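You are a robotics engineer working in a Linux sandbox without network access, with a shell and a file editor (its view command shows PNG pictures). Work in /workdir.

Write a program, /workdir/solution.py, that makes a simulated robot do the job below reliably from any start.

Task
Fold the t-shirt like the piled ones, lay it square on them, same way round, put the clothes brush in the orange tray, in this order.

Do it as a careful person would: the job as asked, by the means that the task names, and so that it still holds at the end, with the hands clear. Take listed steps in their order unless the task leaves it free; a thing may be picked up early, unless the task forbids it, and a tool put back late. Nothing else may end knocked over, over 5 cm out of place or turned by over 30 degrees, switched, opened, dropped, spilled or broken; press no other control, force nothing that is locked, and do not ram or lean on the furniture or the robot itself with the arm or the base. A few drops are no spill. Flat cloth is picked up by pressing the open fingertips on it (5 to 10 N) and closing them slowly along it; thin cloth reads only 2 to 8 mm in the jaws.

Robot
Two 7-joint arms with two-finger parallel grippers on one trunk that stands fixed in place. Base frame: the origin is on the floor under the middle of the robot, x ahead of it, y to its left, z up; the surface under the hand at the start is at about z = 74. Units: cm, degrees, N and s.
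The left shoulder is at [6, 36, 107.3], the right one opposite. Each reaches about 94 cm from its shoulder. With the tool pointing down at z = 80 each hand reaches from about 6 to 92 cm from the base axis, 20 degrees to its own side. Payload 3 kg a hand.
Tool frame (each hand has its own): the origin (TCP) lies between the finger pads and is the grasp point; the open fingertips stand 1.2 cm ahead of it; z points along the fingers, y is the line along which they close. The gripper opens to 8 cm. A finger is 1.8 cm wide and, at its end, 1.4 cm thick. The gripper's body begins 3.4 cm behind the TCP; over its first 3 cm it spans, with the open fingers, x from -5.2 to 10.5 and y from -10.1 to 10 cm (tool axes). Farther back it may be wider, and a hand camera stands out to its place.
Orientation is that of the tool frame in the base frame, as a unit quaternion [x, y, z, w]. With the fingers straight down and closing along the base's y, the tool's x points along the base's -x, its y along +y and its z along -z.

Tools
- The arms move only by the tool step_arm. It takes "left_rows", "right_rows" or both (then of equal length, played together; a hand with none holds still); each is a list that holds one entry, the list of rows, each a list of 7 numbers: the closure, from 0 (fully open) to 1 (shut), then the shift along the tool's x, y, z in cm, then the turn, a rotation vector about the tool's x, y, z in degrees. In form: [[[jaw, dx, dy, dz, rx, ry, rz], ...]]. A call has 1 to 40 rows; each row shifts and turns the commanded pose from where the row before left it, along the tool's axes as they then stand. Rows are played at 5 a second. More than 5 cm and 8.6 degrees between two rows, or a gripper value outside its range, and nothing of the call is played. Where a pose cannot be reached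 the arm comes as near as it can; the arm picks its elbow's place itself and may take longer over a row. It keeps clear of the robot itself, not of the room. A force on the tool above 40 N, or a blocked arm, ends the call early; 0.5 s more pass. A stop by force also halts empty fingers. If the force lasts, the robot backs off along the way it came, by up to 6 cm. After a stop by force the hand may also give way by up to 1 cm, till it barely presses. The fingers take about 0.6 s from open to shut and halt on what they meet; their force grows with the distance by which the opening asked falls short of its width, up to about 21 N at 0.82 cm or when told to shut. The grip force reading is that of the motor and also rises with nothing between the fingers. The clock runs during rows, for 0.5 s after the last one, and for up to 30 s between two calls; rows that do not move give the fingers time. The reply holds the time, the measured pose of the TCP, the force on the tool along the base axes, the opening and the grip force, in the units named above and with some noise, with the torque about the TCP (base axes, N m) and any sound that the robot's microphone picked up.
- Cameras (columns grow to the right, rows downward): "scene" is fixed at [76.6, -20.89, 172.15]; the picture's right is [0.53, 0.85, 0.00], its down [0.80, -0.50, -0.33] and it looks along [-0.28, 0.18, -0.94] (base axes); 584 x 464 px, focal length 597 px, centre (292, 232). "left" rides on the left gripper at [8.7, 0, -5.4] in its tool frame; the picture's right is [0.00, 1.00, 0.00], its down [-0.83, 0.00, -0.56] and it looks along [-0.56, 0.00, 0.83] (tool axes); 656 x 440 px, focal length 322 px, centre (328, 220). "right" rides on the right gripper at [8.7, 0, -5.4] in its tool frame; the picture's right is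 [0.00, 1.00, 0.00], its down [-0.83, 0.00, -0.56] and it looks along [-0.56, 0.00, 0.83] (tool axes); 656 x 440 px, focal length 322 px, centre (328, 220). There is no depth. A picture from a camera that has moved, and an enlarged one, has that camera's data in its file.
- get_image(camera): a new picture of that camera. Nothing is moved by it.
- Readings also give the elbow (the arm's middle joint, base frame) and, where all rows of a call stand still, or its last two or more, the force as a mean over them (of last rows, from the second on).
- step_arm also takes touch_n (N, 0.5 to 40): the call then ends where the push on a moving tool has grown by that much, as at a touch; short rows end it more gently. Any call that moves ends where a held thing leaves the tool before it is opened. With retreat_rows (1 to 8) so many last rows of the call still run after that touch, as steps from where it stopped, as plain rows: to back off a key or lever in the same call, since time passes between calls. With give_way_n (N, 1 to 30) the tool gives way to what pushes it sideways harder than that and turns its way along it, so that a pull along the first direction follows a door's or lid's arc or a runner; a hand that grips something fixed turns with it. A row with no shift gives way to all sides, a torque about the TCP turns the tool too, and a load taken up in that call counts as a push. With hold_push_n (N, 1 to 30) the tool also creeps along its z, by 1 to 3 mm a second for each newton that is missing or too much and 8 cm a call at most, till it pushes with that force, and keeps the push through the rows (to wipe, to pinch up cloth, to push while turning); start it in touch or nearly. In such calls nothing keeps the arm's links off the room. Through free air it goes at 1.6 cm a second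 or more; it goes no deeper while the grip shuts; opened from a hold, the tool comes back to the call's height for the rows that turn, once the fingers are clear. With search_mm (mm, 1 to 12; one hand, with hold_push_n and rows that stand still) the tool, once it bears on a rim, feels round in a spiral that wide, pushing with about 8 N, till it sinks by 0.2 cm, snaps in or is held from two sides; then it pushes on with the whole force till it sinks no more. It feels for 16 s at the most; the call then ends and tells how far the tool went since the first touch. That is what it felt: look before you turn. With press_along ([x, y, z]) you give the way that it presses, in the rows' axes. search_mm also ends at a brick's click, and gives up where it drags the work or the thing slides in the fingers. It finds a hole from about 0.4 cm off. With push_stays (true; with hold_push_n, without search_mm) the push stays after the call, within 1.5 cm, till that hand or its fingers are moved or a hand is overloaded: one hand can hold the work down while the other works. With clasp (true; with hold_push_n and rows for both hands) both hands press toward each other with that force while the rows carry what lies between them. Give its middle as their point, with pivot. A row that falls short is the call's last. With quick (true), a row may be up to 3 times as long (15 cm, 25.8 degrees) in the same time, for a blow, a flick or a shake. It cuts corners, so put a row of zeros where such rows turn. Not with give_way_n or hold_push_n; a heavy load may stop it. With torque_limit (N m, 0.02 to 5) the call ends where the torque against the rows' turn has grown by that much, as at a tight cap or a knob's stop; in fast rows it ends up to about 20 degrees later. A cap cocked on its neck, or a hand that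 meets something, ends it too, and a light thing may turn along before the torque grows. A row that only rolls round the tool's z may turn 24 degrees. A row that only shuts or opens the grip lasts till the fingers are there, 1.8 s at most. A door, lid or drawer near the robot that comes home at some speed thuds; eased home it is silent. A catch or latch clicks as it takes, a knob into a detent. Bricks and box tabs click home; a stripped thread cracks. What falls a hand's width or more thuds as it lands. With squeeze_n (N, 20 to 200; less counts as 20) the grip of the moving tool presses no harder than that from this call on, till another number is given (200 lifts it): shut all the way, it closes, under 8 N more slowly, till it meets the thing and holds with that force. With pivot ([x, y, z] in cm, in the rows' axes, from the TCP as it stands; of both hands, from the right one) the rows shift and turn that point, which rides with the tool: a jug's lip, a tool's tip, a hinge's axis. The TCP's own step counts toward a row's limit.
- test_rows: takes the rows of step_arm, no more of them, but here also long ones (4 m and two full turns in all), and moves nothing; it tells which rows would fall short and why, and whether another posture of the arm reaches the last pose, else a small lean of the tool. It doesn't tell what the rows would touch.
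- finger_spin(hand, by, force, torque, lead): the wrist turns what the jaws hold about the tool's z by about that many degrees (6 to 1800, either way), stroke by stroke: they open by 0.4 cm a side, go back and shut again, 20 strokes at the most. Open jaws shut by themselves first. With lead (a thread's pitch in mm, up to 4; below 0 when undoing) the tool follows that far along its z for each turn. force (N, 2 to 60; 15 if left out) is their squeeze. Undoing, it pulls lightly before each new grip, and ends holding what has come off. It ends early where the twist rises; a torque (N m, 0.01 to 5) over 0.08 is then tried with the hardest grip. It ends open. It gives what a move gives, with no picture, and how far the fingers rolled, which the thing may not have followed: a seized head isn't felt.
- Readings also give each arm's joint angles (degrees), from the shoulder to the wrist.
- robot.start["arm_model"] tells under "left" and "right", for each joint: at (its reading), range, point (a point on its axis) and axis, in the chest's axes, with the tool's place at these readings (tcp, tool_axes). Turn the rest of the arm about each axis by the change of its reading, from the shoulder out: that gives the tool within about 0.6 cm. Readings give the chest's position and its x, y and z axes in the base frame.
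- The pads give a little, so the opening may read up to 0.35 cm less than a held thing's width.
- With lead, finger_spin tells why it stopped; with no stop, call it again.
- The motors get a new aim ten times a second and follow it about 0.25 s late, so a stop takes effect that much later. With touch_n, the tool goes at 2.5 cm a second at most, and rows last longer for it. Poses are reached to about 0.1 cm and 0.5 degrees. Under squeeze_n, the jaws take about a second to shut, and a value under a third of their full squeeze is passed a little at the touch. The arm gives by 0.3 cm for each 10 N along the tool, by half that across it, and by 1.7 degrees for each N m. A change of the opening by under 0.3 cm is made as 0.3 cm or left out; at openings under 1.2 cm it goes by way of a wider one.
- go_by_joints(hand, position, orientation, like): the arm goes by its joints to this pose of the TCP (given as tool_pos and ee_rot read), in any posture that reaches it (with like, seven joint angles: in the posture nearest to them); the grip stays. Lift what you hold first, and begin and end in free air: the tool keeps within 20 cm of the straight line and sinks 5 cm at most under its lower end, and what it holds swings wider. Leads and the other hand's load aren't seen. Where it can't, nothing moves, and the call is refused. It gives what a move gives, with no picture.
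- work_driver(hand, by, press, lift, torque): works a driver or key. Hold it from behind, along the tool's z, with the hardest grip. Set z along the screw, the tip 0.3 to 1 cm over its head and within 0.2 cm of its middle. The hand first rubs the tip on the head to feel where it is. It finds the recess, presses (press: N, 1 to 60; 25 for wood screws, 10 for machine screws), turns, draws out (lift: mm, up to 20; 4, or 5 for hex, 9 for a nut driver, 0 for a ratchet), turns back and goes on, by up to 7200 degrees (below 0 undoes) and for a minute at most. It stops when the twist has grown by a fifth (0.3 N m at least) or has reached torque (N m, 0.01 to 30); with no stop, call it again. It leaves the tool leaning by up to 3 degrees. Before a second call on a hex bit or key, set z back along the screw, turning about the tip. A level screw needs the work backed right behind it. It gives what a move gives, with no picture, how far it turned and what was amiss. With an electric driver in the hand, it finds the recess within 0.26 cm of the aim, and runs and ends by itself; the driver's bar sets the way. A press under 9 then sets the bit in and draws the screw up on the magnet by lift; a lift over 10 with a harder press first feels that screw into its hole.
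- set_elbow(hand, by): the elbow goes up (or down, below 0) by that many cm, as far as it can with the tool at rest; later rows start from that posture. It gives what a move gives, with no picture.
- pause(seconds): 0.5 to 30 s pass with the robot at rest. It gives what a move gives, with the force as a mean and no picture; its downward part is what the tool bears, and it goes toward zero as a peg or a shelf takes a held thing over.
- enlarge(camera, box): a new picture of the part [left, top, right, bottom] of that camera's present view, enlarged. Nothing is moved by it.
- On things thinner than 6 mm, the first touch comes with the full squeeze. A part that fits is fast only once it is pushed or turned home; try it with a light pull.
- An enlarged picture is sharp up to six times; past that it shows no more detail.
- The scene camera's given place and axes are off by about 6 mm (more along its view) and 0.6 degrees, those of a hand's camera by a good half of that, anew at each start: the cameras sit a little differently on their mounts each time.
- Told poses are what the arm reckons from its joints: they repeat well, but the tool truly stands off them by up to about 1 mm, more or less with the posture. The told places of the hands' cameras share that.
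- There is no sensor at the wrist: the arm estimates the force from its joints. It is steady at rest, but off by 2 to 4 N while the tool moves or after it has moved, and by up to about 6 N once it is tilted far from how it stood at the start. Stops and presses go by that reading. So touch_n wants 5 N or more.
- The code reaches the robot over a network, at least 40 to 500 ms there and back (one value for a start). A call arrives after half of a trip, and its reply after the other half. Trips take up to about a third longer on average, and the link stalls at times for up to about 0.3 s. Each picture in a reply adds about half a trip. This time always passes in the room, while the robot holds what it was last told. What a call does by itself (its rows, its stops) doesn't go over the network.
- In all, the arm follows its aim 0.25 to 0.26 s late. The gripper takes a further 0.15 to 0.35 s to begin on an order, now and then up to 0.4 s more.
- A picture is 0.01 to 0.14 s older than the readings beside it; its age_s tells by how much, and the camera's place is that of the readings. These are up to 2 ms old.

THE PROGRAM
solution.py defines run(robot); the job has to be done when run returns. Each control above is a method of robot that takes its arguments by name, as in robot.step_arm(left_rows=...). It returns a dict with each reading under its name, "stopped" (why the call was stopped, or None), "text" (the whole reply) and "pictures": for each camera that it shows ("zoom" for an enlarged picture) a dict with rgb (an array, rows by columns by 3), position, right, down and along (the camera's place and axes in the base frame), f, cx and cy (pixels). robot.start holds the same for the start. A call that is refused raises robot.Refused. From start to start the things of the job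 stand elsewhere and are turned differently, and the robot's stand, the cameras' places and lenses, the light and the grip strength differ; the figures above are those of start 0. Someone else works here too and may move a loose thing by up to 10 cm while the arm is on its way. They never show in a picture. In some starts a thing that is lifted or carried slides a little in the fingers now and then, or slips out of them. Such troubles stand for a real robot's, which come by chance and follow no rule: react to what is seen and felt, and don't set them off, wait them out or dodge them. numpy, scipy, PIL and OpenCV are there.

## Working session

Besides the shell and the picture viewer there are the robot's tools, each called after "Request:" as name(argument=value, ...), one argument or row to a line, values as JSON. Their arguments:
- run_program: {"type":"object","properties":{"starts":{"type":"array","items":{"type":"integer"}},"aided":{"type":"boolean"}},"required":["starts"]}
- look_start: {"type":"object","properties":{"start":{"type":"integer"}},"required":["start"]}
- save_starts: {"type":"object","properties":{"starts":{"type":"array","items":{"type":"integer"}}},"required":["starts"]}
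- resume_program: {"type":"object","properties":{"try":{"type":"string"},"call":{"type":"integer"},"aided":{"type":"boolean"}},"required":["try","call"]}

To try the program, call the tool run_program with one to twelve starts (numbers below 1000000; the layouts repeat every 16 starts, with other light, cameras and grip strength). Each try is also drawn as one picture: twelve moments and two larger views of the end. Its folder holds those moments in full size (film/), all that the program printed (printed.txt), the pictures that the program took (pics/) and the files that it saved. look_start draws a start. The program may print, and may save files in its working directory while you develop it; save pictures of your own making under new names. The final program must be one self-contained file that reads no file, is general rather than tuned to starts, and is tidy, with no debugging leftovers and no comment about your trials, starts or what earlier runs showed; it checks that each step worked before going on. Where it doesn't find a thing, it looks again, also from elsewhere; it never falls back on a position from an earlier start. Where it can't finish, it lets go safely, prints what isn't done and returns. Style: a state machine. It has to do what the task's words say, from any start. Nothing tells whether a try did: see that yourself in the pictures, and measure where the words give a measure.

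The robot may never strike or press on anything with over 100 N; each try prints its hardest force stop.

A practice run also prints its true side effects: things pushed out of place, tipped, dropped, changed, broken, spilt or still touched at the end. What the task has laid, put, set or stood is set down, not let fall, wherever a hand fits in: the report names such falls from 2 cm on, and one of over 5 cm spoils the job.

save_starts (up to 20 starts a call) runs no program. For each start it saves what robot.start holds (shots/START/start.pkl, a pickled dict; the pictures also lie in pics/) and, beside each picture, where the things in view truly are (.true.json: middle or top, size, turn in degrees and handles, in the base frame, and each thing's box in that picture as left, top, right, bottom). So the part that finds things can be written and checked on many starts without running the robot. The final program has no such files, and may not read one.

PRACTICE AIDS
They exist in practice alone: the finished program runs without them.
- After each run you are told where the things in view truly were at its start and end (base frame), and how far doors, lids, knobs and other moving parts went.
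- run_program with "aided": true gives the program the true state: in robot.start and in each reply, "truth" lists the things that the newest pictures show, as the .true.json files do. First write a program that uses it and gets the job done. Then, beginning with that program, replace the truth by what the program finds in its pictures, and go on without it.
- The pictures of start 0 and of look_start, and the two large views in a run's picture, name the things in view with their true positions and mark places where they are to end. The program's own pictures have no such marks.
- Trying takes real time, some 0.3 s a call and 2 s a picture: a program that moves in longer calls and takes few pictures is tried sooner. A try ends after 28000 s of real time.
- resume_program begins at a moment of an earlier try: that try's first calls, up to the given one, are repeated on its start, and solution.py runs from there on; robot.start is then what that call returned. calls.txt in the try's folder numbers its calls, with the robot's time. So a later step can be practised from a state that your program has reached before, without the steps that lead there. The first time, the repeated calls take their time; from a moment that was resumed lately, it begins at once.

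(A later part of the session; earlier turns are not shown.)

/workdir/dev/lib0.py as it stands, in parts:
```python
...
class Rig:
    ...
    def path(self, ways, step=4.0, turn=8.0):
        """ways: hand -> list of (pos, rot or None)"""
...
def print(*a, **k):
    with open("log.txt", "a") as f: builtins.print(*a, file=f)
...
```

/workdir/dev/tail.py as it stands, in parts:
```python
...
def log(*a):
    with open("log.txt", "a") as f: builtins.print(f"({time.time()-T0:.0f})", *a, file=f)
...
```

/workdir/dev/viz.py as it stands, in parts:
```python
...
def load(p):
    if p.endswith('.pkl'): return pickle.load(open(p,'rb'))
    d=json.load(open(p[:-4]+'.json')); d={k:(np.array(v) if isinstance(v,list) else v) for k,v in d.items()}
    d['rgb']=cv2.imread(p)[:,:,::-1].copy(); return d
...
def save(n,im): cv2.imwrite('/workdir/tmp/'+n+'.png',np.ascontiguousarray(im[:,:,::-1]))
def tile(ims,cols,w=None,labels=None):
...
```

```bash
cd /workdir/dev; cat tab.py; echo ------; cat tab2.py; echo ------; cat endview.py; echo -----; python3 tab.py 068; python3 tab2.py 068
```

```text
from viz import *
import main as M, re
def pr(view, around):
    c=M.find_print(view,around)
    if c is None: return None,0
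    x, y = np.meshgrid(c[0]+np.arange(-9, 9, 0.1), c[1]+np.arange(-9, 9, 0.1))
    g=view.footprint(view.light[...,1],x,y,[around[2]]); w=np.clip(g-np.median(g)-0.2,0,0.3)*(np.hypot(x-c[0],y-c[1])<8.8)
    best=max(np.arange(-15,15,0.5),key=lambda a:(np.histogram(((x-c[0])*np.cos(np.radians(a))+(y-c[1])*np.sin(np.radians(a))).ravel(),np.arange(-12,12,.4),weights=w.ravel())[0]**2).sum())
    return c,best
for r in sys.argv[1].split(','):
  for d in sorted(glob.glob(f'/workdir/runs/{int(r):03d}_*'),key=lambda d:int(d.split('start')[-1])):
    L=open(d+'/log.txt').read(); m=re.findall(r'half (\S+) pile \[(\S+), (\S+)\] (\S+)',L)
    f=sorted(glob.glob(d+'/snap_*_end_right.pkl'))
    if not m or not f: continue
    Lh,px,py,pt=map(float,m[-1]); pile=M.Place(np.array([px,py,0]),pt)
    lines=L.split('\n'); k=max(i for i,l in enumerate(lines) if '== lay_on_pile' in l)
    P=lambda l:[np.array(eval(x)) for x in re.findall(r'[lr]:(\[[^]]*\])',l)]
    b=[l for l in lines[:k] if ' l:[' in l]; l1,r1=P(b[-1]); l0,r0=P(b[-2]); w=re.findall(r'w=(\S+)',[l for l in lines[k:] if ' l:[' in l][0])
    g=load(sorted(glob.glob(d+'/snap_*grip_side_left.pkl'))[-1]); t=[t for t in g['truth'] if t['name']=='purple t-shirt'][0]
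    c0,a0=pr(M.View(g),np.array([t['neck'][0]+20,10,74.9])); cx=c0[0]-22.5
    e=load(f[-1]); due=M.spot(pile,-4.9,0,81.4); c,a=pr(M.View(e),due); te=[t for t in e['truth'] if t['name']=='purple t-shirt'][0]
    rel=lambda p:np.array([(np.array(p)-pile.at)@M.unit(pt),(np.array(p)-pile.at)@M.unit(pt+90)]).round(1)
    v=M.View(e); ex=lambda sd:[11+v.cloth_ends(M.spot(pile,al,sd*11,81.3),pt+sd*90,10) for al in np.arange(-15,13.1,1)]
    le,ri=ex(1),ex(-1); fo=[12+v.cloth_ends(M.spot(pile,-12,ac,81.3),pt+180,12) for ac in range(-12,13)]; co=[12+v.cloth_ends(M.spot(pile,12,ac,80.3),pt,12) for ac in range(-13,14)]
    F=lambda *a:'/'.join(f'{x:.1f}' for x in a)
    print(d[14:].replace('start','').ljust(7),'L',Lh,'hem',F(*[t['own_corners'][i][0]-cx for i in (0,1)]),'dr',F(np.linalg.norm((r1-r0)[:2])),'| print',F(*(rel(c)+[4.9,0])),'tilt',F(a-pt),'neck',F(*rel(te['neck'])),'mid',F(rel(te['centre'])[0]),'top',te['top_z'],'| le',F(np.median(le),max(le)),'ri',F(np.median(ri),max(ri)),'fo',F(np.median(fo),max(fo)),'co',F(max(co)))
------
from viz import *
import main as M, re
for r in sys.argv[1].split(','):
  for d in sorted(glob.glob(f'/workdir/runs/{int(r):03d}_*'),key=lambda d:int(d.split('start')[-1])):
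    L=open(d+'/log.txt').read(); m=re.findall(r'half (\S+) pile \[(\S+), (\S+)\] (\S+)',L)
    f=sorted(glob.glob(d+'/snap_*_end_right.pkl'))
    if not m or not f: continue
    Lh,px,py,pt=map(float,m[-1]); pile=M.Place(np.array([px,py,0]),pt)
    lines=L.split('\n'); k=max(i for i,l in enumerate(lines) if '== lay_on_pile' in l)
    P=lambda l:[np.array(eval(x)) for x in re.findall(r'[lr]:(\[[^]]*\])',l)]
    b=[l for l in lines[:k] if ' l:[' in l]; l1,r1=P(b[-1]); a=[l for l in lines[k:] if ' l:[' in l]
    W=lambda l:'/'.join(re.findall(r'w=(\S+)',l))
    g=load(sorted(glob.glob(d+'/snap_*grip_side_left.pkl'))[-1]); t=[t for t in g['truth'] if t['name']=='purple t-shirt'][0]
    c0=M.find_print(M.View(g),np.array([t['neck'][0]+20,10,74.9])); C=c0-[22.5,0,0]
    e=load(f[-1]); te=[t for t in e['truth'] if t['name']=='purple t-shirt'][0]
    rel=lambda p:np.array([(np.array(p)-pile.at)@M.unit(pt),(np.array(p)-pile.at)@M.unit(pt+90)]).round(1)
    F=lambda *a:'/'.join(f'{x:.1f}' for x in a)
    print(d[14:].replace('start','').ljust(7),'w',W(b[-1]),W(a[3]),'R',F(*(r1-C)[:2]),'Lf',F(*(l1-C)[:2]),'neck0',F(*(np.array(t['neck'])-C)[:2]),'hem0',*[F(*(np.array(c)-C)[:2]) for c in t['own_corners'][:2]],'| hem',*[F(*rel(c)) for c in te['own_corners'][:2]],'slv',*[F(*rel(c)) for c in te['own_corners'][2:]],'mid',F(*rel(te['centre'])))
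------
import sys
from viz import *
def endview(d,name='end',s=9):
    p=load(sorted(glob.glob(d+f'/snap_*_{name}_right.pkl'))[-1])
    b=[t for t in p['truth'] if t['name'].startswith('folded')]
    import re
    m=re.findall(r'half \S+ pile \[(\S+), (\S+)\] (\S+)',open(d+'/log.txt').read()) if name!='back' else re.findall(r'final \[(\S+), (\S+)\] (\S+)',open(d+'/log.txt').read())
    C=np.array(b[0]['centre'] if b else [float(m[-1][0]),float(m[-1][1]),0]); t=np.radians(b[0]['yaw']+90 if b else float(m[-1][2]))
    xr=(C[0]-24,C[0]+24); yr=(C[1]-20,C[1]+20)
    im=ortho(p,81.5,xr,yr,s,grid=False)
    im=np.clip(im.astype(float)*(150/np.median(im[im.shape[0]//3:2*im.shape[0]//3,im.shape[1]//3:2*im.shape[1]//3,2])),0,255).astype(np.uint8)
    a=np.array([np.cos(t),np.sin(t)]); m=np.array([-a[1],a[0]])
    P=[C[:2]+i*18.6*a+j*14.3*m for i,j in ((1,1),(1,-1),(-1,-1),(-1,1))]
    cv2.polylines(im,[np.array([[(yr[1]-y)*s,(xr[1]-x)*s] for x,y in P],np.int32)],True,(0,255,0),1)
    sh=([t for t in p['truth'] if t['name'].startswith('purple')]+[dict(top_z=0,centre=[0,0,0])])[0]
    cv2.putText(im,f"{d.split('/')[-1]} top {sh['top_z']} mid {sh['centre'][2]}",(4,14),0,.45,(255,0,0),1)
    f=sorted(glob.glob(d+f'/snap_*_{name}side_left.pkl'))
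    if f:
        q=load(f[-1]); w=im.shape[1]; us=np.linspace(-24,24,w); zs=np.arange(89,73,-48/w)
        U,Z=np.meshgrid(us,zs); Pw=np.dstack([C[0]+13*m[0]-U*a[0],C[1]+13*m[1]-U*a[1],Z])
        uv=(proj(q,Pw)-.5).astype(np.float32); sd=cv2.remap(q['rgb'],uv[...,0],uv[...,1],cv2.INTER_CUBIC)
        sd=(255*(sd/255.)**0.7).astype(np.uint8)
        im=np.vstack([im,sd])
    return im
if __name__=='__main__':
    name=sys.argv[3] if len(sys.argv)>3 else 'end'
    ds=[d for r in sys.argv[1].split(',') for d in sorted(glob.glob(f'/workdir/runs/{int(r):03d}_*'),key=lambda d:int(d.split('start')[-1]))]
    cols=int(sys.argv[2])
    save('a',tile([endview(d,n,min(13,1300/cols/40)) for d in ds for n in name.split(',') if glob.glob(d+f'/snap_*_{n}_right.pkl')],cols))
-----
068_0   L 36.7 hem 5.6/7.0 dr 1.6 | print 0.4/0.0 tilt -1.3 neck 15.9/-0.6 mid -3.8 top 84.4 | le 14.1/14.7 ri 14.4/15.3 fo 18.7/20.1 co 17.6
068_1   L 37.0 hem 7.1/6.7 dr 1.6 | print 1.1/0.1 tilt 6.0 neck 15.9/0.6 mid -6.8 top 85.0 | le 13.9/14.5 ri 14.9/16.9 fo 20.9/21.1 co 18.7
068_3   L 37.2 hem 7.0/6.1 dr 1.7 | print 0.3/0.6 tilt -4.1 neck 15.6/-1.0 mid -4.2 top 85.1 | le 13.8/14.3 ri 14.1/14.8 fo 19.3/21.4 co 17.2
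068_4   L 36.6 hem 5.7/6.2 dr 1.8 | print 1.8/-0.8 tilt -2.2 neck 16.8/-0.9 mid -2.5 top 83.9 | le 15.2/15.4 ri 14.7/14.9 fo 17.6/18.6 co 18.6
068_5   L 36.1 hem 6.2/5.4 dr 1.7 | print 0.7/-0.5 tilt -1.0 neck 15.4/-0.2 mid -3.6 top 84.2 | le 14.5/14.9 ri 13.6/13.8 fo 19.5/20.6 co 17.1
068_6   L 36.9 hem 6.5/6.7 dr 1.6 | print 2.1/-0.1 tilt -0.5 neck 17.2/0.4 mid -2.4 top 84.2 | le 13.8/14.2 ri 15.2/15.4 fo 17.4/18.1 co 19.0
068_7   L 36.7 hem 6.3/7.3 dr 1.7 | print 0.8/0.8 tilt -1.3 neck 16.1/-0.0 mid -2.3 top 84.3 | le 14.9/15.6 ri 15.0/15.2 fo 18.0/18.3 co 17.4
068_8   L 36.8 hem 9.2/4.6 dr 1.6 | print 2.1/-0.3 tilt 0.6 neck 16.8/0.8 mid -2.9 top 84.0 | le 14.3/14.7 ri 15.6/17.0 fo 18.8/19.7 co 18.6
068_10  L 36.0 hem 6.7/6.0 dr 1.7 | print -0.8/-2.1 tilt 1.7 neck 14.4/-1.7 mid -7.7 top 85.1 | le 13.4/13.8 ri 15.9/16.8 fo 21.1/21.1 co 16.7
068_12  L 37.4 hem 6.6/6.3 dr 1.6 | print 0.9/-1.7 tilt 0.2 neck 16.6/-0.6 mid -3.6 top 84.8 | le 14.2/15.0 ri 15.3/16.0 fo 18.6/19.7 co 18.0
068_14  L 36.8 hem 6.8/8.3 dr 1.6 | print -0.1/0.2 tilt -1.4 neck 15.3/-0.7 mid -4.3 top 84.2 | le 14.6/15.1 ri 13.1/13.2 fo 19.7/21.5 co 16.6
068_15  L 36.8 hem 7.4/6.6 dr 1.8 | print 0.9/-0.1 tilt -0.8 neck 15.7/-1.1 mid -4.2 top 85.0 | le 15.1/15.6 ri 15.0/15.3 fo 19.1/20.7 co 17.4
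068_0   w 0.51/0.71 0.44/0.71 R 7.8/-13.0 Lf 34.2/-13.3 neck0 1.7/-0.9 hem0 5.6/-24.6 7.0/20.6 | hem 8.7/2.3 5.0/-1.4 slv -0.9/-1.0 3.6/-4.4 mid -3.8/-1.8
068_1   w 0.75/0.37 0.66/0.37 R 8.5/-12.4 Lf 34.5/-13.5 neck0 4.5/-0.6 hem0 7.1/-26.1 6.7/19.8 | hem -18.4/-8.2 -5.2/2.5 slv 1.8/-2.6 3.6/-2.5 mid -6.8/-2.1
068_3   w 0.42/0.7 0.42/0.67 R 7.5/-13.3 Lf 34.7/-13.2 neck0 2.1/-1.2 hem0 7.0/-22.2 6.1/21.4 | hem 9.1/3.7 4.2/-0.7 slv -2.7/-0.1 3.5/-5.1 mid -4.2/-1.5
068_4   w 0.8/0.45 0.81/0.43 R 7.2/-13.4 Lf 34.2/-13.7 neck0 1.8/0.4 hem0 5.7/-24.1 6.2/21.8 | hem 9.6/4.6 5.3/1.7 slv 2.3/2.8 5.2/-0.0 mid -2.5/-0.6
068_5   w 0.76/0.76 0.68/0.76 R 7.9/-12.9 Lf 33.5/-14.0 neck0 2.7/-0.3 hem0 6.2/-25.4 5.4/19.4 | hem 7.7/0.1 7.1/1.2 slv 0.5/-0.3 3.2/-1.7 mid -3.6/-0.4
068_6   w 0.41/0.45 0.4/0.43 R 7.9/-12.7 Lf 34.4/-13.1 neck0 2.1/-0.0 hem0 6.5/-21.0 6.7/21.2 | hem 8.7/2.5 5.7/-1.6 slv 2.6/-2.5 3.3/-3.9 mid -2.4/-1.4
068_7   w 0.47/0.51 0.47/0.47 R 8.1/-12.7 Lf 34.2/-12.8 neck0 2.1/-0.2 hem0 6.3/-25.2 7.3/19.7 | hem 11.8/6.3 10.1/-4.1 slv -0.2/-1.5 5.1/-2.3 mid -2.3/-0.3
068_8   w 0.75/0.49 0.82/0.48 R 8.2/-12.6 Lf 34.3/-12.9 neck0 2.7/-0.1 hem0 9.2/-27.1 4.6/20.3 | hem 7.2/1.5 6.2/1.0 slv 2.2/-1.9 3.9/-1.9 mid -2.9/-0.8
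068_10  w 0.68/0.68 0.47/0.62 R 7.6/-13.2 Lf 33.5/-13.6 neck0 2.4/-0.1 hem0 6.7/-25.2 6.0/21.0 | hem -10.1/-2.3 1.3/1.9 slv -1.4/1.4 3.2/0.3 mid -7.7/-2.3
068_12  w 0.78/0.43 0.43/0.39 R 7.2/-13.4 Lf 34.9/-14.0 neck0 2.2/0.2 hem0 6.6/-24.3 6.3/22.8 | hem 8.2/4.7 6.2/-0.8 slv 1.2/0.1 2.5/-0.1 mid -3.6/-1.1
068_14  w 0.45/0.42 0.44/0.4 R 7.3/-13.2 Lf 34.3/-13.7 neck0 2.7/0.5 hem0 6.8/-25.2 8.3/19.3 | hem 8.0/3.2 5.0/1.3 slv -1.2/0.1 3.7/-3.4 mid -4.3/-0.6
068_15  w 0.49/0.45 0.45/0.43 R 7.5/-13.2 Lf 34.3/-13.9 neck0 2.1/0.1 hem0 7.4/-25.6 6.6/21.8 | hem 7.0/1.7 5.0/-0.3 slv -0.3/1.2 4.0/-0.7 mid -4.2/-1.1
```

```bash
cd /workdir/runs/068_start0; grep -n "==" log.txt | tail -40 | head -14; awk '/== stow_brush/{c++} c==1' log.txt | cut -c1-150 | head -40; ls
```

```text
54:(521) == fetch_pile after call 58
64:(548) == fetch_pile after call 67
74:(574) == fetch_pile after call 76
77:(582) == grip_side after call 79
83:(659) == lay_on_pile after call 86
95:(1085) == pat_flat after call 96
105:(1252) == check_fold after call 106
112:(1268) == return_pile after call 115
122:(1350) == return_pile after call 124
132:(1454) == return_pile after call 133
135:(1462) == return_tray after call 136
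144:(1482) == return_tray after call 145
146:(1484) == stow_brush after call 147
159:(1507) == check_brush after call 162
(1484) == stow_brush after call 147
(1485) 148 step 288.2 l:[65.4,10.2,120.5] F=-1.1 w=7.99 j=[14,18,12,75,-3,88,26] r:[46.0,-40.0,106.0] F=-0.5 w=7.96 j=[-5,-25,0,146,0,59,-5]
(1488) 150 step 289.7 l:[69.1,27.0,120.4] F=-0.1 w=7.99 j=[3,16,6,78,-1,88,9] r:[46.0,-40.0,106.0] F=-0.9 w=7.96 j=[-5,-25,0,146,0,59,-5]
(1492) 152 step 293.3 l:[81.8,27.0,85.9] F=-1.3 w=6.8 j=[-4,55,16,67,-16,60,-76] r:[46.0,-40.0,106.0] F=-0.6 w=7.96 j=[-5,-25,0,146,0,59,-5]
(1494) 154 step 294.4 l:[81.7,26.8,80.2] F=0.9 w=6.8 j=[-3,60,15,66,-16,56,-76] r:[46.0,-40.0,106.0] F=0.2 w=7.96 j=[-5,-25,0,146,0,59,-5]
(1496) 155 step 296.6 l:[81.5,26.7,76.0] F=-0.7 w=6.8 j=[-2,65,15,64,-16,53,-76] r:[46.0,-40.0,106.0] F=0.1 w=7.96 j=[-5,-25,0,146,0,59,-5]
(1498) 156 step 298.4 l:[81.5,26.6,76.0] F=-0.6 w=3.77 j=[-2,65,15,64,-16,53,-76] r:[46.0,-40.0,106.0] F=0.0 w=7.96 j=[-5,-25,0,146,0,59,-5]
(1502) 157 step 300.9 l:[78.0,10.2,80.6] F=0.8 w=3.77 j=[10,61,16,65,-17,57,-63] r:[46.0,-40.0,106.0] F=0.8 w=7.96 j=[-5,-25,0,146,0,59,-5]
(1504) 159 step 301.8 l:[78.1,7.0,80.6] F=1.3 w=3.77 j=[13,64,16,58,-17,60,-61] r:[46.0,-39.9,106.0] F=0.9 w=7.96 j=[-5,-25,0,146,0,59,-5]
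(1505) 160 step 302.9 l:[78.0,6.8,80.6] F=-0.4 w=3.77 j=[13,64,16,58,-17,60,-61] r:[46.0,-40.0,106.0] F=1.3 w=7.96 j=[-5,-25,0,146,0,59,-5]
(1505)    STOP stopped in row 2 (left hand): the force on the tool changed by as much as was asked; the commanded pose now li
(1506) 161 step 304.1 l:[78.0,6.8,80.6] F=-0.4 w=5.75 j=[13,64,16,58,-17,60,-61] r:[46.0,-40.0,106.0] F=1.2 w=7.96 j=[-5,-25,0,146,0,59,-5]
(1507) 162 step 305.6 l:[78.0,6.8,98.0] F=0.0 w=5.75 j=[13,52,18,54,-14,75,-63] r:[46.0,-40.0,106.0] F=1.3 w=7.96 j=[-5,-25,0,146,0,59,-5]
(1507) == check_brush after call 162
(1509) 163 step 308.3 l:[73.5,10.2,104.1] F=-1.1 w=7.96 j=[17,36,5,70,-2,77,22] r:[46.0,-40.0,106.0] F=0.8 w=7.96 j=[-5,-25,0,146,0,59,-5]
calls.txt
film
film.png
log.txt
pics
printed.txt
snap_01_survey_right.pkl
snap_02_survey_right.pkl
snap_03_survey_left.pkl
snap_04_clear_brush_left.pkl
snap_05_clear_brush_left.pkl
snap_06_clear_brush_left.pkl
snap_07_clear_brush_left.pkl
snap_08_clear_brush_left.pkl
snap_09_clear_brush_left.pkl
snap_10_clear_tray_left.pkl
snap_11_clear_tray_left.pkl
snap_12_grip_shoulders_right.pkl
snap_13_grip_shoulders_left.pkl
snap_14_grip_shoulders_right.pkl
snap_15_meet_hem_left.pkl
snap_16_meet_hem_right.pkl
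snap_17_check_half_fold_left.pkl
snap_18_fetch_pile_right.pkl
snap_19_fetch_pile_right.pkl
snap_20_fetch_pile_right.pkl
snap_21_grip_side_left.pkl
snap_22_grip_side_left.pkl
snap_23_laid_right.pkl
snap_24_end_right.pkl
snap_25_endside_left.pkl
snap_26_check_fold_right.pkl
snap_27_return_pile_right.pkl
snap_28_return_pile_right.pkl
snap_29_return_pile_right.pkl
snap_30_back_right.pkl
snap_31_return_tray_left.pkl
snap_32_return_tray_left.pkl
snap_33_stow_brush_left.pkl
snap_34_stow_brush_left.pkl
snap_35_stow_brush_left.pkl
snap_36_stow_brush_left.pkl
snap_37_check_brush_left.pkl
snap_38_stow_brush_left.pkl
snap_39_stow_brush_left.pkl
snap_40_stow_brush_left.pkl
snap_41_check_brush_left.pkl
snap_42_stow_brush_left.pkl
snap_43_stow_brush_left.pkl
snap_44_stow_brush_left.pkl
snap_45_check_brush_left.pkl
snap_46_stow_brush_left.pkl
snap_47_stow_brush_left.pkl
snap_48_stow_brush_left.pkl
snap_49_check_brush_left.pkl
snap_50_stow_brush_left.pkl
snap_51_stow_brush_left.pkl
snap_52_stow_brush_left.pkl
snap_53_check_brush_left.pkl
snap_54_stow_brush_left.pkl
snap_55_stow_brush_left.pkl
snap_56_stow_brush_left.pkl
snap_57_check_brush_left.pkl
snap_58_stow_brush_left.pkl
snap_59_stow_brush_left.pkl
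snap_60_stow_brush_left.pkl
snap_61_check_brush_left.pkl
snap_62_stow_brush_left.pkl
snap_63_stow_brush_left.pkl
snap_64_stow_brush_left.pkl
snap_65_check_brush_left.pkl
snap_66_stow_brush_left.pkl
snap_67_stow_brush_left.pkl
snap_68_stow_brush_left.pkl
snap_69_check_brush_left.pkl
snap_70_stow_brush_left.pkl
snap_71_stow_brush_left.pkl
snap_72_stow_brush_left.pkl
snap_73_check_brush_left.pkl
snap_74_stow_brush_left.pkl
snap_75_stow_brush_left.pkl
snap_76_stow_brush_left.pkl
snap_77_check_brush_left.pkl
snap_78_stow_brush_left.pkl
snap_79_stow_brush_left.pkl
snap_80_stow_brush_left.pkl
snap_81_check_brush_left.pkl
snap_82_stow_brush_left.pkl
snap_83_stow_brush_left.pkl
snap_84_stow_brush_left.pkl
snap_85_check_brush_left.pkl
snap_86_stow_brush_left.pkl
snap_87_stow_brush_left.pkl
snap_88_stow_brush_left.pkl
snap_89_check_brush_left.pkl
solution.py
```

```bash
cd /workdir/dev; cat viz.py | head -50; python3 - <<'E'
from viz import *
ims=[]
for n in (34,35,36,37):
    f=glob.glob(f'/workdir/runs/068_start0/snap_{n}_*')[0]; p=load(f)
    for t in p['truth']:
        if 'brush' in t['name'] or 'tray' in t['name']: print(n,{k:v for k,v in t.items() if k not in('box',)})
    ims.append(p['rgb'].copy())
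save('a',tile(ims,2))
E
```

```text
import pickle, glob, sys, json, numpy as np, cv2
def load(p):
    if p.endswith('.pkl'): return pickle.load(open(p,'rb'))
    d=json.load(open(p[:-4]+'.json')); d={k:(np.array(v) if isinstance(v,list) else v) for k,v in d.items()}
    d['rgb']=cv2.imread(p)[:,:,::-1].copy(); return d
def proj(pic,P):
    d=np.asarray(P,float)-pic['position']
    z=d@pic['along']; z=np.where(z>1e-3,z,1e-3)
    return np.stack([pic['cx']+pic['f']*(d@pic['right'])/z, pic['cy']+pic['f']*(d@pic['down'])/z],-1)
def ortho(pic,z,xr,yr,s=6,grid=True):
    # picture up = +x, picture left = +y
    xs=np.arange(xr[1],xr[0],-1/s); ys=np.arange(yr[1],yr[0],-1/s)
    X,Y=np.meshgrid(xs,ys,indexing='ij')
    uv=(proj(pic,np.stack([X,Y,np.full_like(X,z)],-1))-0.5).astype(np.float32)
    im=cv2.remap(pic['rgb'],uv[...,0],uv[...,1],cv2.INTER_CUBIC)
    if grid:
        o=im.copy()
        for x in range(int(np.ceil(xr[0]/10))*10,int(xr[1])+1,10):
            r=int(round((xr[1]-x)*s)); cv2.line(o,(0,r),(im.shape[1],r),(0,255,255),1)
        for y in range(int(np.ceil(yr[0]/10))*10,int(yr[1])+1,10):
            c=int(round((yr[1]-y)*s)); cv2.line(o,(c,0),(c,im.shape[0]),(0,255,255),1)
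        im=cv2.addWeighted(im,.75,o,.25,0)
        for x in range(int(np.ceil(xr[0]/10))*10,int(xr[1])+1,10): cv2.putText(im,str(x),(0,int((xr[1]-x)*s)+4),0,.38,(255,0,0),1)
        for y in range(int(np.ceil(yr[0]/10))*10,int(yr[1])+1,10): cv2.putText(im,str(y),(int((yr[1]-y)*s)-10,10),0,.38,(255,0,0),1)
    return im
def save(n,im): cv2.imwrite('/workdir/tmp/'+n+'.png',np.ascontiguousarray(im[:,:,::-1]))
def tile(ims,cols,w=None,labels=None):
    if w: ims=[cv2.resize(i,(w,int(i.shape[0]*w/i.shape[1])),interpolation=cv2.INTER_AREA) for i in ims]
    H=max(i.shape[0] for i in ims); W=max(i.shape[1] for i in ims)
    rows=(len(ims)+cols-1)//cols
    out=np.zeros((rows*H,cols*W,3),np.uint8)
    for k,i in enumerate(ims):
        r,c=divmod(k,cols); out[r*H:r*H+i.shape[0],c*W:c*W+i.shape[1]]=i
        if labels: cv2.putText(out,str(labels[k]),(c*W+18,r*H+28),0,.55,(255,255,0),2)
    return out
34 {'name': 'clothes brush', 'centre': [81.4, 26.8, 75.8], 'size': [11.0, 3.8, 3.6], 'yaw': 90.0, 'tilt': 0, 'foot_top_z': [74.0, 77.6]}
34 {'name': 'crew tray', 'top': [77.6, 10.0, 74.4], 'size': [17.2, 10.2], 'yaw': -90.0}
35 {'name': 'clothes brush', 'centre': [81.4, 26.8, 75.8], 'size': [11.0, 3.8, 3.6], 'yaw': 90.0, 'tilt': 0, 'foot_top_z': [74.0, 77.6]}
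35 {'name': 'crew tray', 'top': [77.6, 10.0, 74.4], 'size': [17.2, 10.2], 'yaw': -90.0}
35 {'name': 'orange tray', 'centre': [77.6, 10.0, 75.7], 'size': [18.0, 11.0, 3.5], 'yaw': -90.0, 'tilt': 0, 'foot_top_z': [74.0, 77.5]}
36 {'name': 'clothes brush', 'centre': [78.0, 12.2, 77.8], 'size': [11.0, 3.8, 3.6], 'yaw': 90.0, 'tilt': 29, 'foot_top_z': [73.6, 82.0]}
36 {'name': 'crew tray', 'top': [75.5, -0.1, 74.4], 'size': [17.2, 10.2], 'yaw': -90.0}
36 {'name': 'orange tray', 'centre': [75.5, -0.1, 75.7], 'size': [18.0, 11.0, 3.5], 'yaw': -90.0, 'tilt': 0, 'foot_top_z': [74.0, 77.5]}
37 {'name': 'clothes brush', 'centre': [78.0, 8.8, 77.8], 'size': [11.0, 3.8, 3.6], 'yaw': 90.0, 'tilt': 28, 'foot_top_z': [73.6, 81.9]}
37 {'name': 'crew tray', 'top': [75.3, -3.5, 74.4], 'size': [17.2, 10.2], 'yaw': -91.0}
37 {'name': 'orange tray', 'centre': [75.3, -3.5, 75.7], 'size': [18.0, 11.0, 3.5], 'yaw': -91.0, 'tilt': 0, 'foot_top_z': [74.0, 77.5]}
```

View /workdir/tmp/a.png

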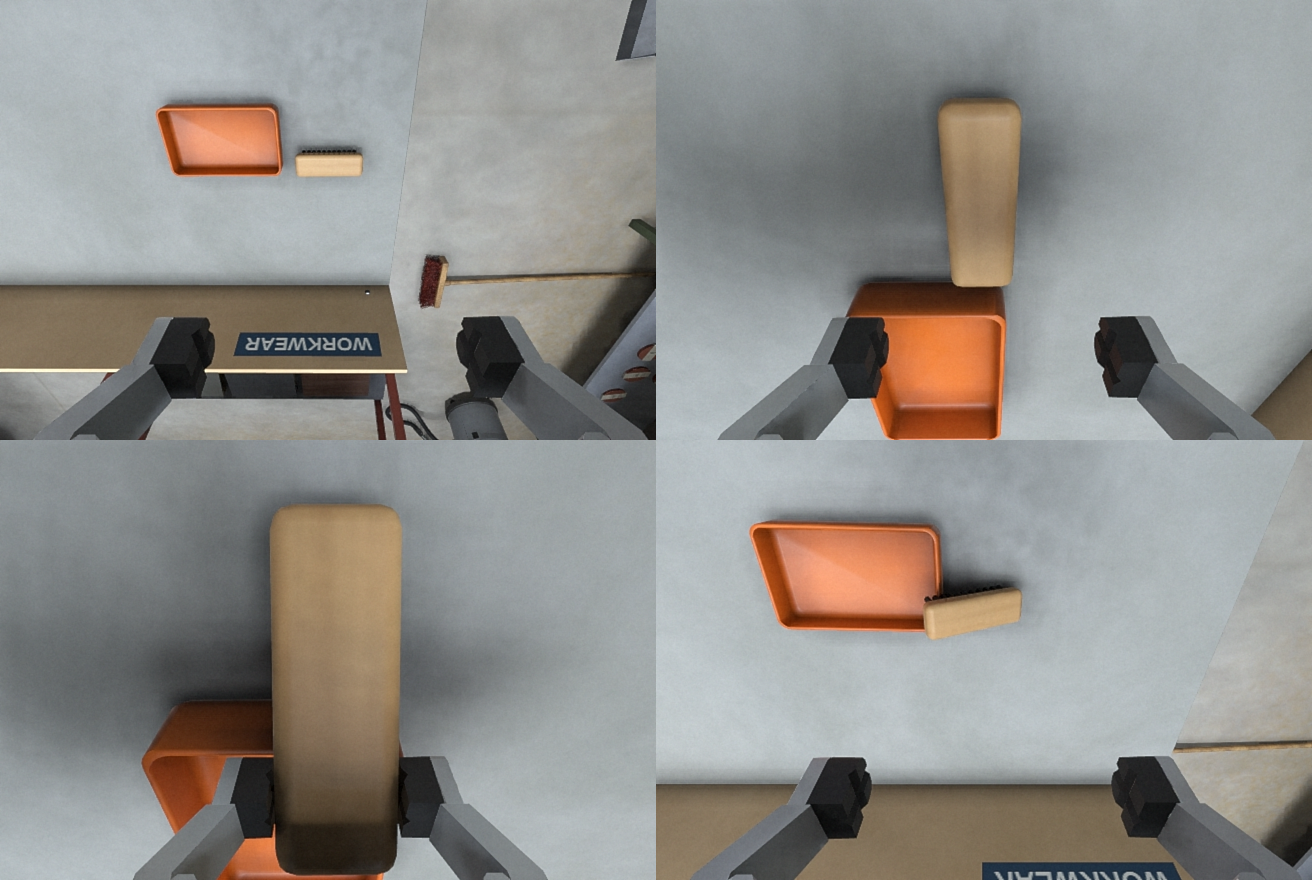

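```bash
cd /workdir/dev; python3 - <<'E'
from viz import *
import re,os
rows=[]
for d in sorted(glob.glob('/workdir/runs/0[4-6]*_start*')):
    if not os.path.exists(d+'/log.txt'): continue
    L=open(d+'/log.txt').read()
    if '== clear_brush' not in L: continue
    out=[]
    for f in sorted(glob.glob(d+'/snap_*brush_*.pkl'))[:16]:
        p=load(f)
        if not p.get('truth'): continue
        b=[t for t in p['truth'] if t['name']=='clothes brush']
        if not b: continue
        b=b[0]
        if b['centre'][2]>76.4 and p['position'][2]<90:
            # held
            along=np.array(p['along']);down=np.array(p['down']);right=np.array(p['right'])
            X=-0.56*along-0.83*down; Z=0.83*along-0.56*down
            tcp=np.array(p['position'])-8.7*X+5.4*Z
            r=np.array(b['centre'])-tcp
            out.append(f"{f.split('_')[-3][:5]}:{r@X:.1f}/{r@Z:.1f}/t{b['tilt']}")
    print(d[14:],L.count('== clear_brush'),L.count('== stow_brush'),*out)
E
```

```text
041_start0 4 0 clear:0.0/0.4/t0
041_start11 3 0 clear:-0.2/0.5/t0 clear:-0.4/0.5/t0
041_start13 5 0 clear:0.2/0.4/t1 clear:-0.0/0.3/t90
041_start5 2 0 clear:-0.1/0.5/t0
042_start0 2 2 clear:0.2/0.5/t1 stow:0.0/0.5/t0
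042_start1 4 1 clear:0.0/0.6/t0 clear:-0.2/0.5/t0 stow:-0.1/0.3/t0
042_start11 3 1 clear:-0.2/0.4/t0 clear:-0.4/0.6/t0
042_start12 2 14 clear:-0.0/0.5/t0 stow:0.0/0.5/t0
042_start13 4 1 clear:0.2/0.4/t0
042_start5 2 1 clear:0.0/0.4/t0 stow:-0.1/0.5/t0
042_start7 2 1 clear:0.2/0.3/t1 stow:0.2/0.3/t0
042_start9 2 1 clear:0.1/0.6/t0 stow:0.2/0.5/t0
044_start0 3 0 clear:0.2/0.2/t90
044_start1 3 0 clear:-0.2/0.4/t0
044_start12 4 0 clear:-0.3/0.4/t0 clear:-0.1/0.5/t0
044_start14 3 0 clear:-0.2/0.4/t0
044_start2 2 0 clear:-0.3/0.4/t1
044_start3 2 0 clear:0.0/0.5/t0
044_start4 2 0 clear:0.2/0.4/t0
044_start5 2 0 clear:0.1/0.5/t0
044_start6 2 2 clear:0.0/0.5/t0 stow:0.2/0.4/t0
044_start7 2 0 clear:0.2/0.4/t0
044_start8 2 0 clear:-0.5/0.4/t0
044_start9 2 0 clear:0.1/0.5/t0
047_start0 2 1 clear:0.3/0.5/t0 stow:0.1/0.5/t0
047_start1 3 1 stow:-0.3/0.4/t0
047_start12 2 1 clear:-0.0/0.6/t0 stow:0.0/0.4/t0
047_start13 3 2 clear:-0.1/0.4/t0 stow:-0.1/0.4/t0
047_start2 2 1 stow:-0.3/0.5/t1
047_start3 2 1 clear:-0.0/0.5/t0 stow:0.1/0.4/t1
047_start5 2 1 clear:-0.1/0.5/t0 stow:0.0/0.5/t0
047_start7 2 1 stow:0.2/0.3/t0
053_start0 2 1 stow:0.1/0.4/t0
053_start1 2 1 clear:-0.3/0.5/t0 stow:-0.2/0.4/t1
053_start11 4 1 clear:-0.2/0.3/t0 stow:-0.5/0.4/t1
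053_start12 2 2 stow:0.0/0.4/t0
053_start13 3 1 clear:-0.0/0.4/t1 stow:0.2/0.5/t0
053_start14 2 1 clear:-0.2/0.4/t0 stow:-0.0/0.4/t0
053_start2 2 1 clear:-0.2/0.3/t0 stow:-0.4/0.5/t0
053_start3 2 1 clear:0.1/0.4/t0 stow:0.2/0.4/t0
053_start4 2 1 clear:0.2/0.5/t0 stow:0.1/0.4/t0
053_start5 2 1 clear:-0.0/0.5/t1 stow:0.2/0.4/t1
053_start7 2 1 clear:0.4/0.4/t0 stow:0.4/0.4/t0
053_start8 2 1 clear:-0.5/0.4/t0 stow:-0.5/0.5/t0
057_start0 2 1 clear:0.1/0.4/t1 stow:0.2/0.4/t0
057_start1 2 1 clear:-0.4/0.4/t0 stow:-0.2/0.4/t0
057_start10 2 1 clear:0.2/0.6/t1 stow:0.4/0.5/t1
057_start13 3 1 clear:0.2/0.4/t0 clear:0.1/0.5/t1 stow:0.1/0.5/t1
057_start14 2 1 clear:-0.1/0.5/t0 stow:-0.2/0.4/t0
057_start15 2 1 stow:0.2/0.5/t0
057_start2 2 1 clear:-0.2/0.4/t0 stow:-0.4/0.4/t0
057_start4 3 1 clear:0.2/0.4/t1 stow:0.1/0.5/t0
057_start6 2 1 clear:-0.1/0.5/t1 stow:0.3/0.4/t0
057_start7 2 1 stow:0.1/0.3/t0
057_start8 2 1 clear:-0.5/0.4/t1 stow:-0.5/0.5/t0
057_start9 2 1 clear:0.1/0.4/t1 stow:0.2/0.4/t0
066_start0 2 1 clear:0.4/0.5/t0 stow:0.1/0.3/t1
066_start1 2 1 clear:-0.2/0.4/t0 stow:-0.2/0.4/t0
066_start11 3 1 clear:-0.4/0.5/t0 stow:-0.4/0.5/t0
066_start12 3 1 clear:-0.1/0.5/t0 stow:-0.0/0.4/t0
066_start13 3 1 clear:0.1/0.4/t0 clear:0.1/0.4/t0 stow:0.1/0.5/t0
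066_start14 2 1 clear:-0.2/0.5/t0 stow:-0.1/0.5/t0
066_start15 2 1 clear:-0.0/0.3/t0 stow:0.1/0.5/t1
066_start2 2 1 clear:-0.2/0.5/t1 stow:-0.4/0.5/t0
066_start3 2 1 clear:0.0/0.4/t0 stow:0.1/0.4/t0
066_start5 2 1 clear:-0.0/0.4/t0 stow:-0.0/0.5/t0
066_start7 2 1 clear:0.2/0.4/t0 stow:0.1/0.4/t0
066_start9 2 1 stow:0.2/0.5/t0
068_start0 3 14 stow:2.1/2.9/t29
068_start1 2 1 clear:-0.3/0.3/t0 stow:-0.2/0.4/t0
068_start10 2 1 clear:0.2/0.4/t0 stow:0.4/0.5/t0
068_start12 2 1 clear:-0.0/0.5/t1 stow:-0.0/0.5/t0
068_start14 2 1 clear:-0.1/0.4/t0 stow:0.2/0.5/t0
068_start15 2 1 stow:0.2/0.5/t0
068_start3 2 1 clear:-0.0/0.5/t1 stow:0.3/0.5/t0
068_start4 2 1 clear:0.2/0.4/t0 stow:0.2/0.3/t0
068_start5 2 1 clear:-0.1/0.4/t1 stow:-0.0/0.5/t0
068_start6 2 1 clear:-0.0/0.5/t1 stow:0.3/0.4/t0
068_start7 2 1 stow:0.2/0.3/t0
068_start8 2 1 clear:-0.6/0.4/t1 stow:-0.3/0.4/t1
```

```bash
cd /workdir/dev; python3 - <<'E'
from viz import *
import re,os
for d in '041_start0 041_start13 042_start0 042_start12 044_start0 044_start12 044_start6 047_start13 053_start12 057_start4 066_start12 068_start0'.split():
    d='/workdir/runs/'+d
    out=[]
    for f in sorted(glob.glob(d+'/snap_*brush_*.pkl'))[:19]:
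        p=load(f)
        b=[t for t in p['truth'] if t['name']=='clothes brush']
        if not b: continue
        b=b[0]
        s=f"{f.split('_')[-3][:2]}:{b['centre'][0]:.0f},{b['centre'][1]:.0f},{b['centre'][2]:.0f}"+(f"/t{b['tilt']}" if b['tilt']>3 else '')
        if not out or out[-1]!=s: out.append(s)
    print(d[14:],*out)
E
```

```text
041_start0 cl:59,3,76 cl:63,8,76 cl:72,28,76 cl:81,28,81 cl:81,28,76
041_start13 cl:29,25,76 cl:43,23,81 cl:42,23,76 cl:48,30,76 cl:51,33,76/t81 cl:71,48,81/t90 cl:71,48,76/t90
042_start0 cl:59,3,76 cl:81,28,81 cl:81,28,76 st:81,28,76 ch:82,27,76 st:82,27,76 st:78,10,81 ch:78,10,76
042_start12 cl:39,12,76 cl:71,27,81 cl:71,27,76 st:71,27,76 st:67,9,81 ch:67,9,76 st:67,9,76 ch:67,9,76 st:67,9,76 ch:67,9,76 st:67,9,76
044_start0 cl:59,3,76 cl:56,23,76/t81 cl:81,28,81/t90 cl:81,28,76/t90
044_start12 cl:39,12,76 cl:34,20,76 cl:46,14,81 cl:46,14,76 cl:71,27,80 cl:71,27,76
044_start6 cl:47,9,76 cl:76,33,81 cl:76,33,76 st:76,33,76 st:72,15,81 ch:72,15,76 st:72,15,76 ch:72,15,76
047_start13 cl:29,25,76 cl:42,25,76 cl:71,48,77 cl:71,48,76 st:71,48,76 ch:70,45,76 st:70,45,76 st:62,30,80 ch:62,30,76
053_start12 cl:39,12,76 cl:71,27,76 st:71,27,76 ch:71,27,76 st:71,27,76 st:67,9,80 ch:67,9,76
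057_start4 cl:48,19,76 cl:48,25,76 cl:76,38,77 cl:76,38,76 st:76,38,76 st:72,20,80 ch:72,20,76
066_start12 cl:39,12,76 cl:46,16,76 cl:71,27,77 cl:71,27,76 st:71,27,76 st:67,9,80 ch:67,9,76
068_start0 cl:59,3,76 cl:64,5,76 cl:81,27,76 st:81,27,76 st:78,12,78/t29 ch:78,9,78/t28 st:78,9,78/t28 ch:78,9,78/t28 st:78,9,78/t28 ch:78,9,78/t28
```

```bash
cd /workdir/dev; python3 tab.py 066,057; python3 tab2.py 066; diff <(sed -n '/^SHOULDER_GRIP/,/^STATION/p' /workdir/runs/066_start0/solution.py) <(sed -n '/^SHOULDER_GRIP/,/^STATION/p' main.py);  diff <(sed -n '/def grip_side/,/def pat_flat/p' /workdir/runs/066_start0/solution.py) <(sed -n '/def grip_side/,/def pat_flat/p' main.py); python3 endview.py 068 4 end
```

```text
066_2   L 35.8 hem 7.4/7.5 dr 1.6 | print 0.9/-0.8 tilt -1.0 neck 15.9/-0.7 mid -3.1 top 84.4 | le 13.6/14.2 ri 13.3/13.7 fo 18.3/19.2 co 17.6
066_7   L 35.7 hem 5.7/4.5 dr 1.8 | print -0.1/0.3 tilt 0.7 neck 15.5/0.5 mid -2.5 top 84.1 | le 14.0/14.7 ri 13.3/13.4 fo 18.3/19.1 co 17.3
066_9   L 36.6 hem 7.0/6.2 dr 1.8 | print 1.4/-0.8 tilt -0.8 neck 16.0/-0.2 mid -2.7 top 84.6 | le 14.0/14.5 ri 13.2/13.4 fo 18.1/18.8 co 18.0
066_11  L 36.7 hem 7.8/7.5 dr 1.6 | print 0.4/0.1 tilt 0.9 neck 15.9/0.9 mid -3.3 top 84.2 | le 14.2/14.8 ri 13.3/13.8 fo 18.6/19.2 co 18.0
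066_13  L 37.0 hem 6.2/6.5 dr 1.6 | print 0.8/-0.3 tilt 0.4 neck 15.3/0.8 mid -3.0 top 85.1 | le 13.8/14.6 ri 13.3/13.5 fo 17.9/19.0 co 17.5
057_0   L 36.3 hem 4.7/7.9 dr 1.6 | print 0.2/-0.1 tilt -2.7 neck 15.7/-0.6 mid -2.7 top 85.2 | le 14.7/15.4 ri 15.1/15.3 fo 18.8/19.2 co 17.2
057_1   L 36.8 hem 6.1/6.2 dr 1.8 | print 1.0/1.1 tilt 1.2 neck 15.9/2.0 mid -3.2 top 84.3 | le 14.3/14.9 ri 14.6/16.0 fo 18.4/18.9 co 18.1
057_2   L 36.4 hem 5.2/8.3 dr 1.6 | print 0.1/0.1 tilt 0.3 neck 15.2/-0.2 mid -3.7 top 84.5 | le 14.8/15.1 ri 13.0/13.3 fo 19.6/21.0 co 16.8
057_4   L 36.5 hem 5.5/6.2 dr 1.7 | print 0.3/-0.8 tilt -1.9 neck 15.4/-1.7 mid -3.5 top 84.2 | le 15.2/15.8 ri 13.7/14.0 fo 18.7/19.5 co 17.4
057_6   L 36.4 hem 6.3/7.0 dr 1.7 | print 1.1/-1.0 tilt 0.9 neck 15.3/-0.2 mid -3.6 top 84.8 | le 13.9/14.4 ri 14.6/15.0 fo 19.4/20.2 co 17.5
057_7   L 36.6 hem 5.9/6.7 dr 1.7 | print 0.6/-0.2 tilt -3.3 neck 15.7/-0.2 mid -2.6 top 83.6 | le 14.0/14.5 ri 13.1/13.4 fo 19.0/19.9 co 17.5
057_8   L 37.0 hem 7.5/8.3 dr 1.6 | print 1.6/-0.9 tilt -0.1 neck 16.2/-0.0 mid -2.2 top 84.5 | le 13.1/14.0 ri 13.2/15.3 fo 17.6/18.8 co 18.0
057_9   L 37.2 hem 8.6/6.8 dr 1.7 | print 0.2/0.6 tilt 0.1 neck 15.3/0.5 mid -4.2 top 84.2 | le 14.1/14.5 ri 15.1/15.3 fo 19.9/20.4 co 17.2
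057_10  L 36.6 hem 5.9/7.2 dr 1.6 | print 0.9/-2.3 tilt -0.7 neck 15.6/-1.4 mid -3.0 top 84.0 | le 12.9/13.5 ri 14.1/14.5 fo 18.3/18.7 co 17.4
057_13  L 36.7 hem 7.3/8.0 dr 1.7 | print 1.6/-1.0 tilt 6.3 neck 16.0/1.3 mid -2.9 top 84.3 | le 13.5/14.3 ri 13.2/13.4 fo 18.5/19.4 co 18.5
057_14  L 36.8 hem 5.5/7.7 dr 1.8 | print -1.3/0.2 tilt 0.4 neck 14.3/0.9 mid -5.4 top 84.4 | le 13.6/14.3 ri 13.4/14.1 fo 20.5/21.4 co 16.7
057_15  L 36.8 hem 7.0/6.8 dr 1.8 | print 1.4/-5.1 tilt 3.8 neck 8.8/-6.8 mid -1.6 top 87.1 | le 13.3/15.9 ri 12.7/13.2 fo 17.2/17.4 co 17.3
066_2   w 0.74/0.6 0.72/0.46 R 7.5/-13.1 Lf 33.3/-13.7 neck0 2.2/-0.4 hem0 7.4/-24.7 7.5/20.6 | hem 7.6/0.5 5.6/1.0 slv 2.8/-3.3 2.9/-3.4 mid -3.1/-1.1
066_7   w 0.44/0.61 0.42/0.44 R 8.2/-12.6 Lf 33.2/-13.0 neck0 2.7/-1.1 hem0 5.7/-24.6 4.5/20.2 | hem 11.4/2.7 10.3/-1.9 slv 2.5/-3.4 3.4/-4.3 mid -2.5/-0.3
066_9   w 0.79/0.73 0.4/0.66 R 8.2/-12.5 Lf 34.1/-13.3 neck0 1.9/-1.2 hem0 7.0/-25.6 6.2/19.7 | hem 8.6/3.1 7.2/1.5 slv 3.4/-1.7 3.5/-3.3 mid -2.7/-0.6
066_11  w 0.46/0.43 0.38/0.41 R 8.1/-12.8 Lf 34.3/-13.4 neck0 3.1/-0.7 hem0 7.8/-25.0 7.5/20.7 | hem 8.5/2.8 5.2/1.9 slv 2.7/-3.4 4.7/-2.0 mid -3.3/-0.2
066_13  w 0.72/0.61 0.42/0.46 R 8.2/-12.6 Lf 34.5/-12.7 neck0 2.4/-1.0 hem0 6.2/-22.8 6.5/22.1 | hem 7.4/3.3 7.3/-0.2 slv 3.9/-3.2 3.4/-3.0 mid -3.0/-0.5
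9,11c9,11
< SWEEP = [(2.0, 23, 50, -30, 25, 0), (2.0, 15, 45, 0, 45, 0), (2.0, 13, 37, 0, 45, 0), (2.0, 3, 26.5, 0, 50, 10),
<          (1.6, 9.5, 21, 0, 45, 20), (0.8, 17.3, 12.5, -1, 40, 30), (0, 23.8, 6, -2.5, 40, 40), (-0.3, 25.9, 3.5, -2.5, 40, 40)]
< STATION_TURN, STATION_X = -2.0, (51.5, 54.5)
---
> SWEEP = [(2.1, 23, 49, -30, 35, 0), (2.1, 15, 43, -1, 57, -8), (2.1, 11.3, 37, 0, 52, -4), (2.1, 1.8, 26.5, 0, 50, 10),
>          (1.7, 9, 21, 0, 45, 20), (0.9, 17.3, 12.5, -1, 40, 30), (0.1, 23.9, 6, -2.5, 40, 40), (-0.2, 26, 3.5, -2.5, 40, 40)]
> STATION_TURN, STATION_X = -3.5, (51.5, 54.0)
41c41,42
<             if not (arms.move(step, **ways) and self.holds_cloth()):
---
>             arms.move(step, **ways)
>             if arms.now["stopped"] or not self.holds_cloth():
48d48
<         arms.now = arms.robot.set_elbow(hand="right", by=10)
50c50
<         arms.robot.pause(seconds=1.5)
---
>         arms.order("pause", seconds=1.5)
```

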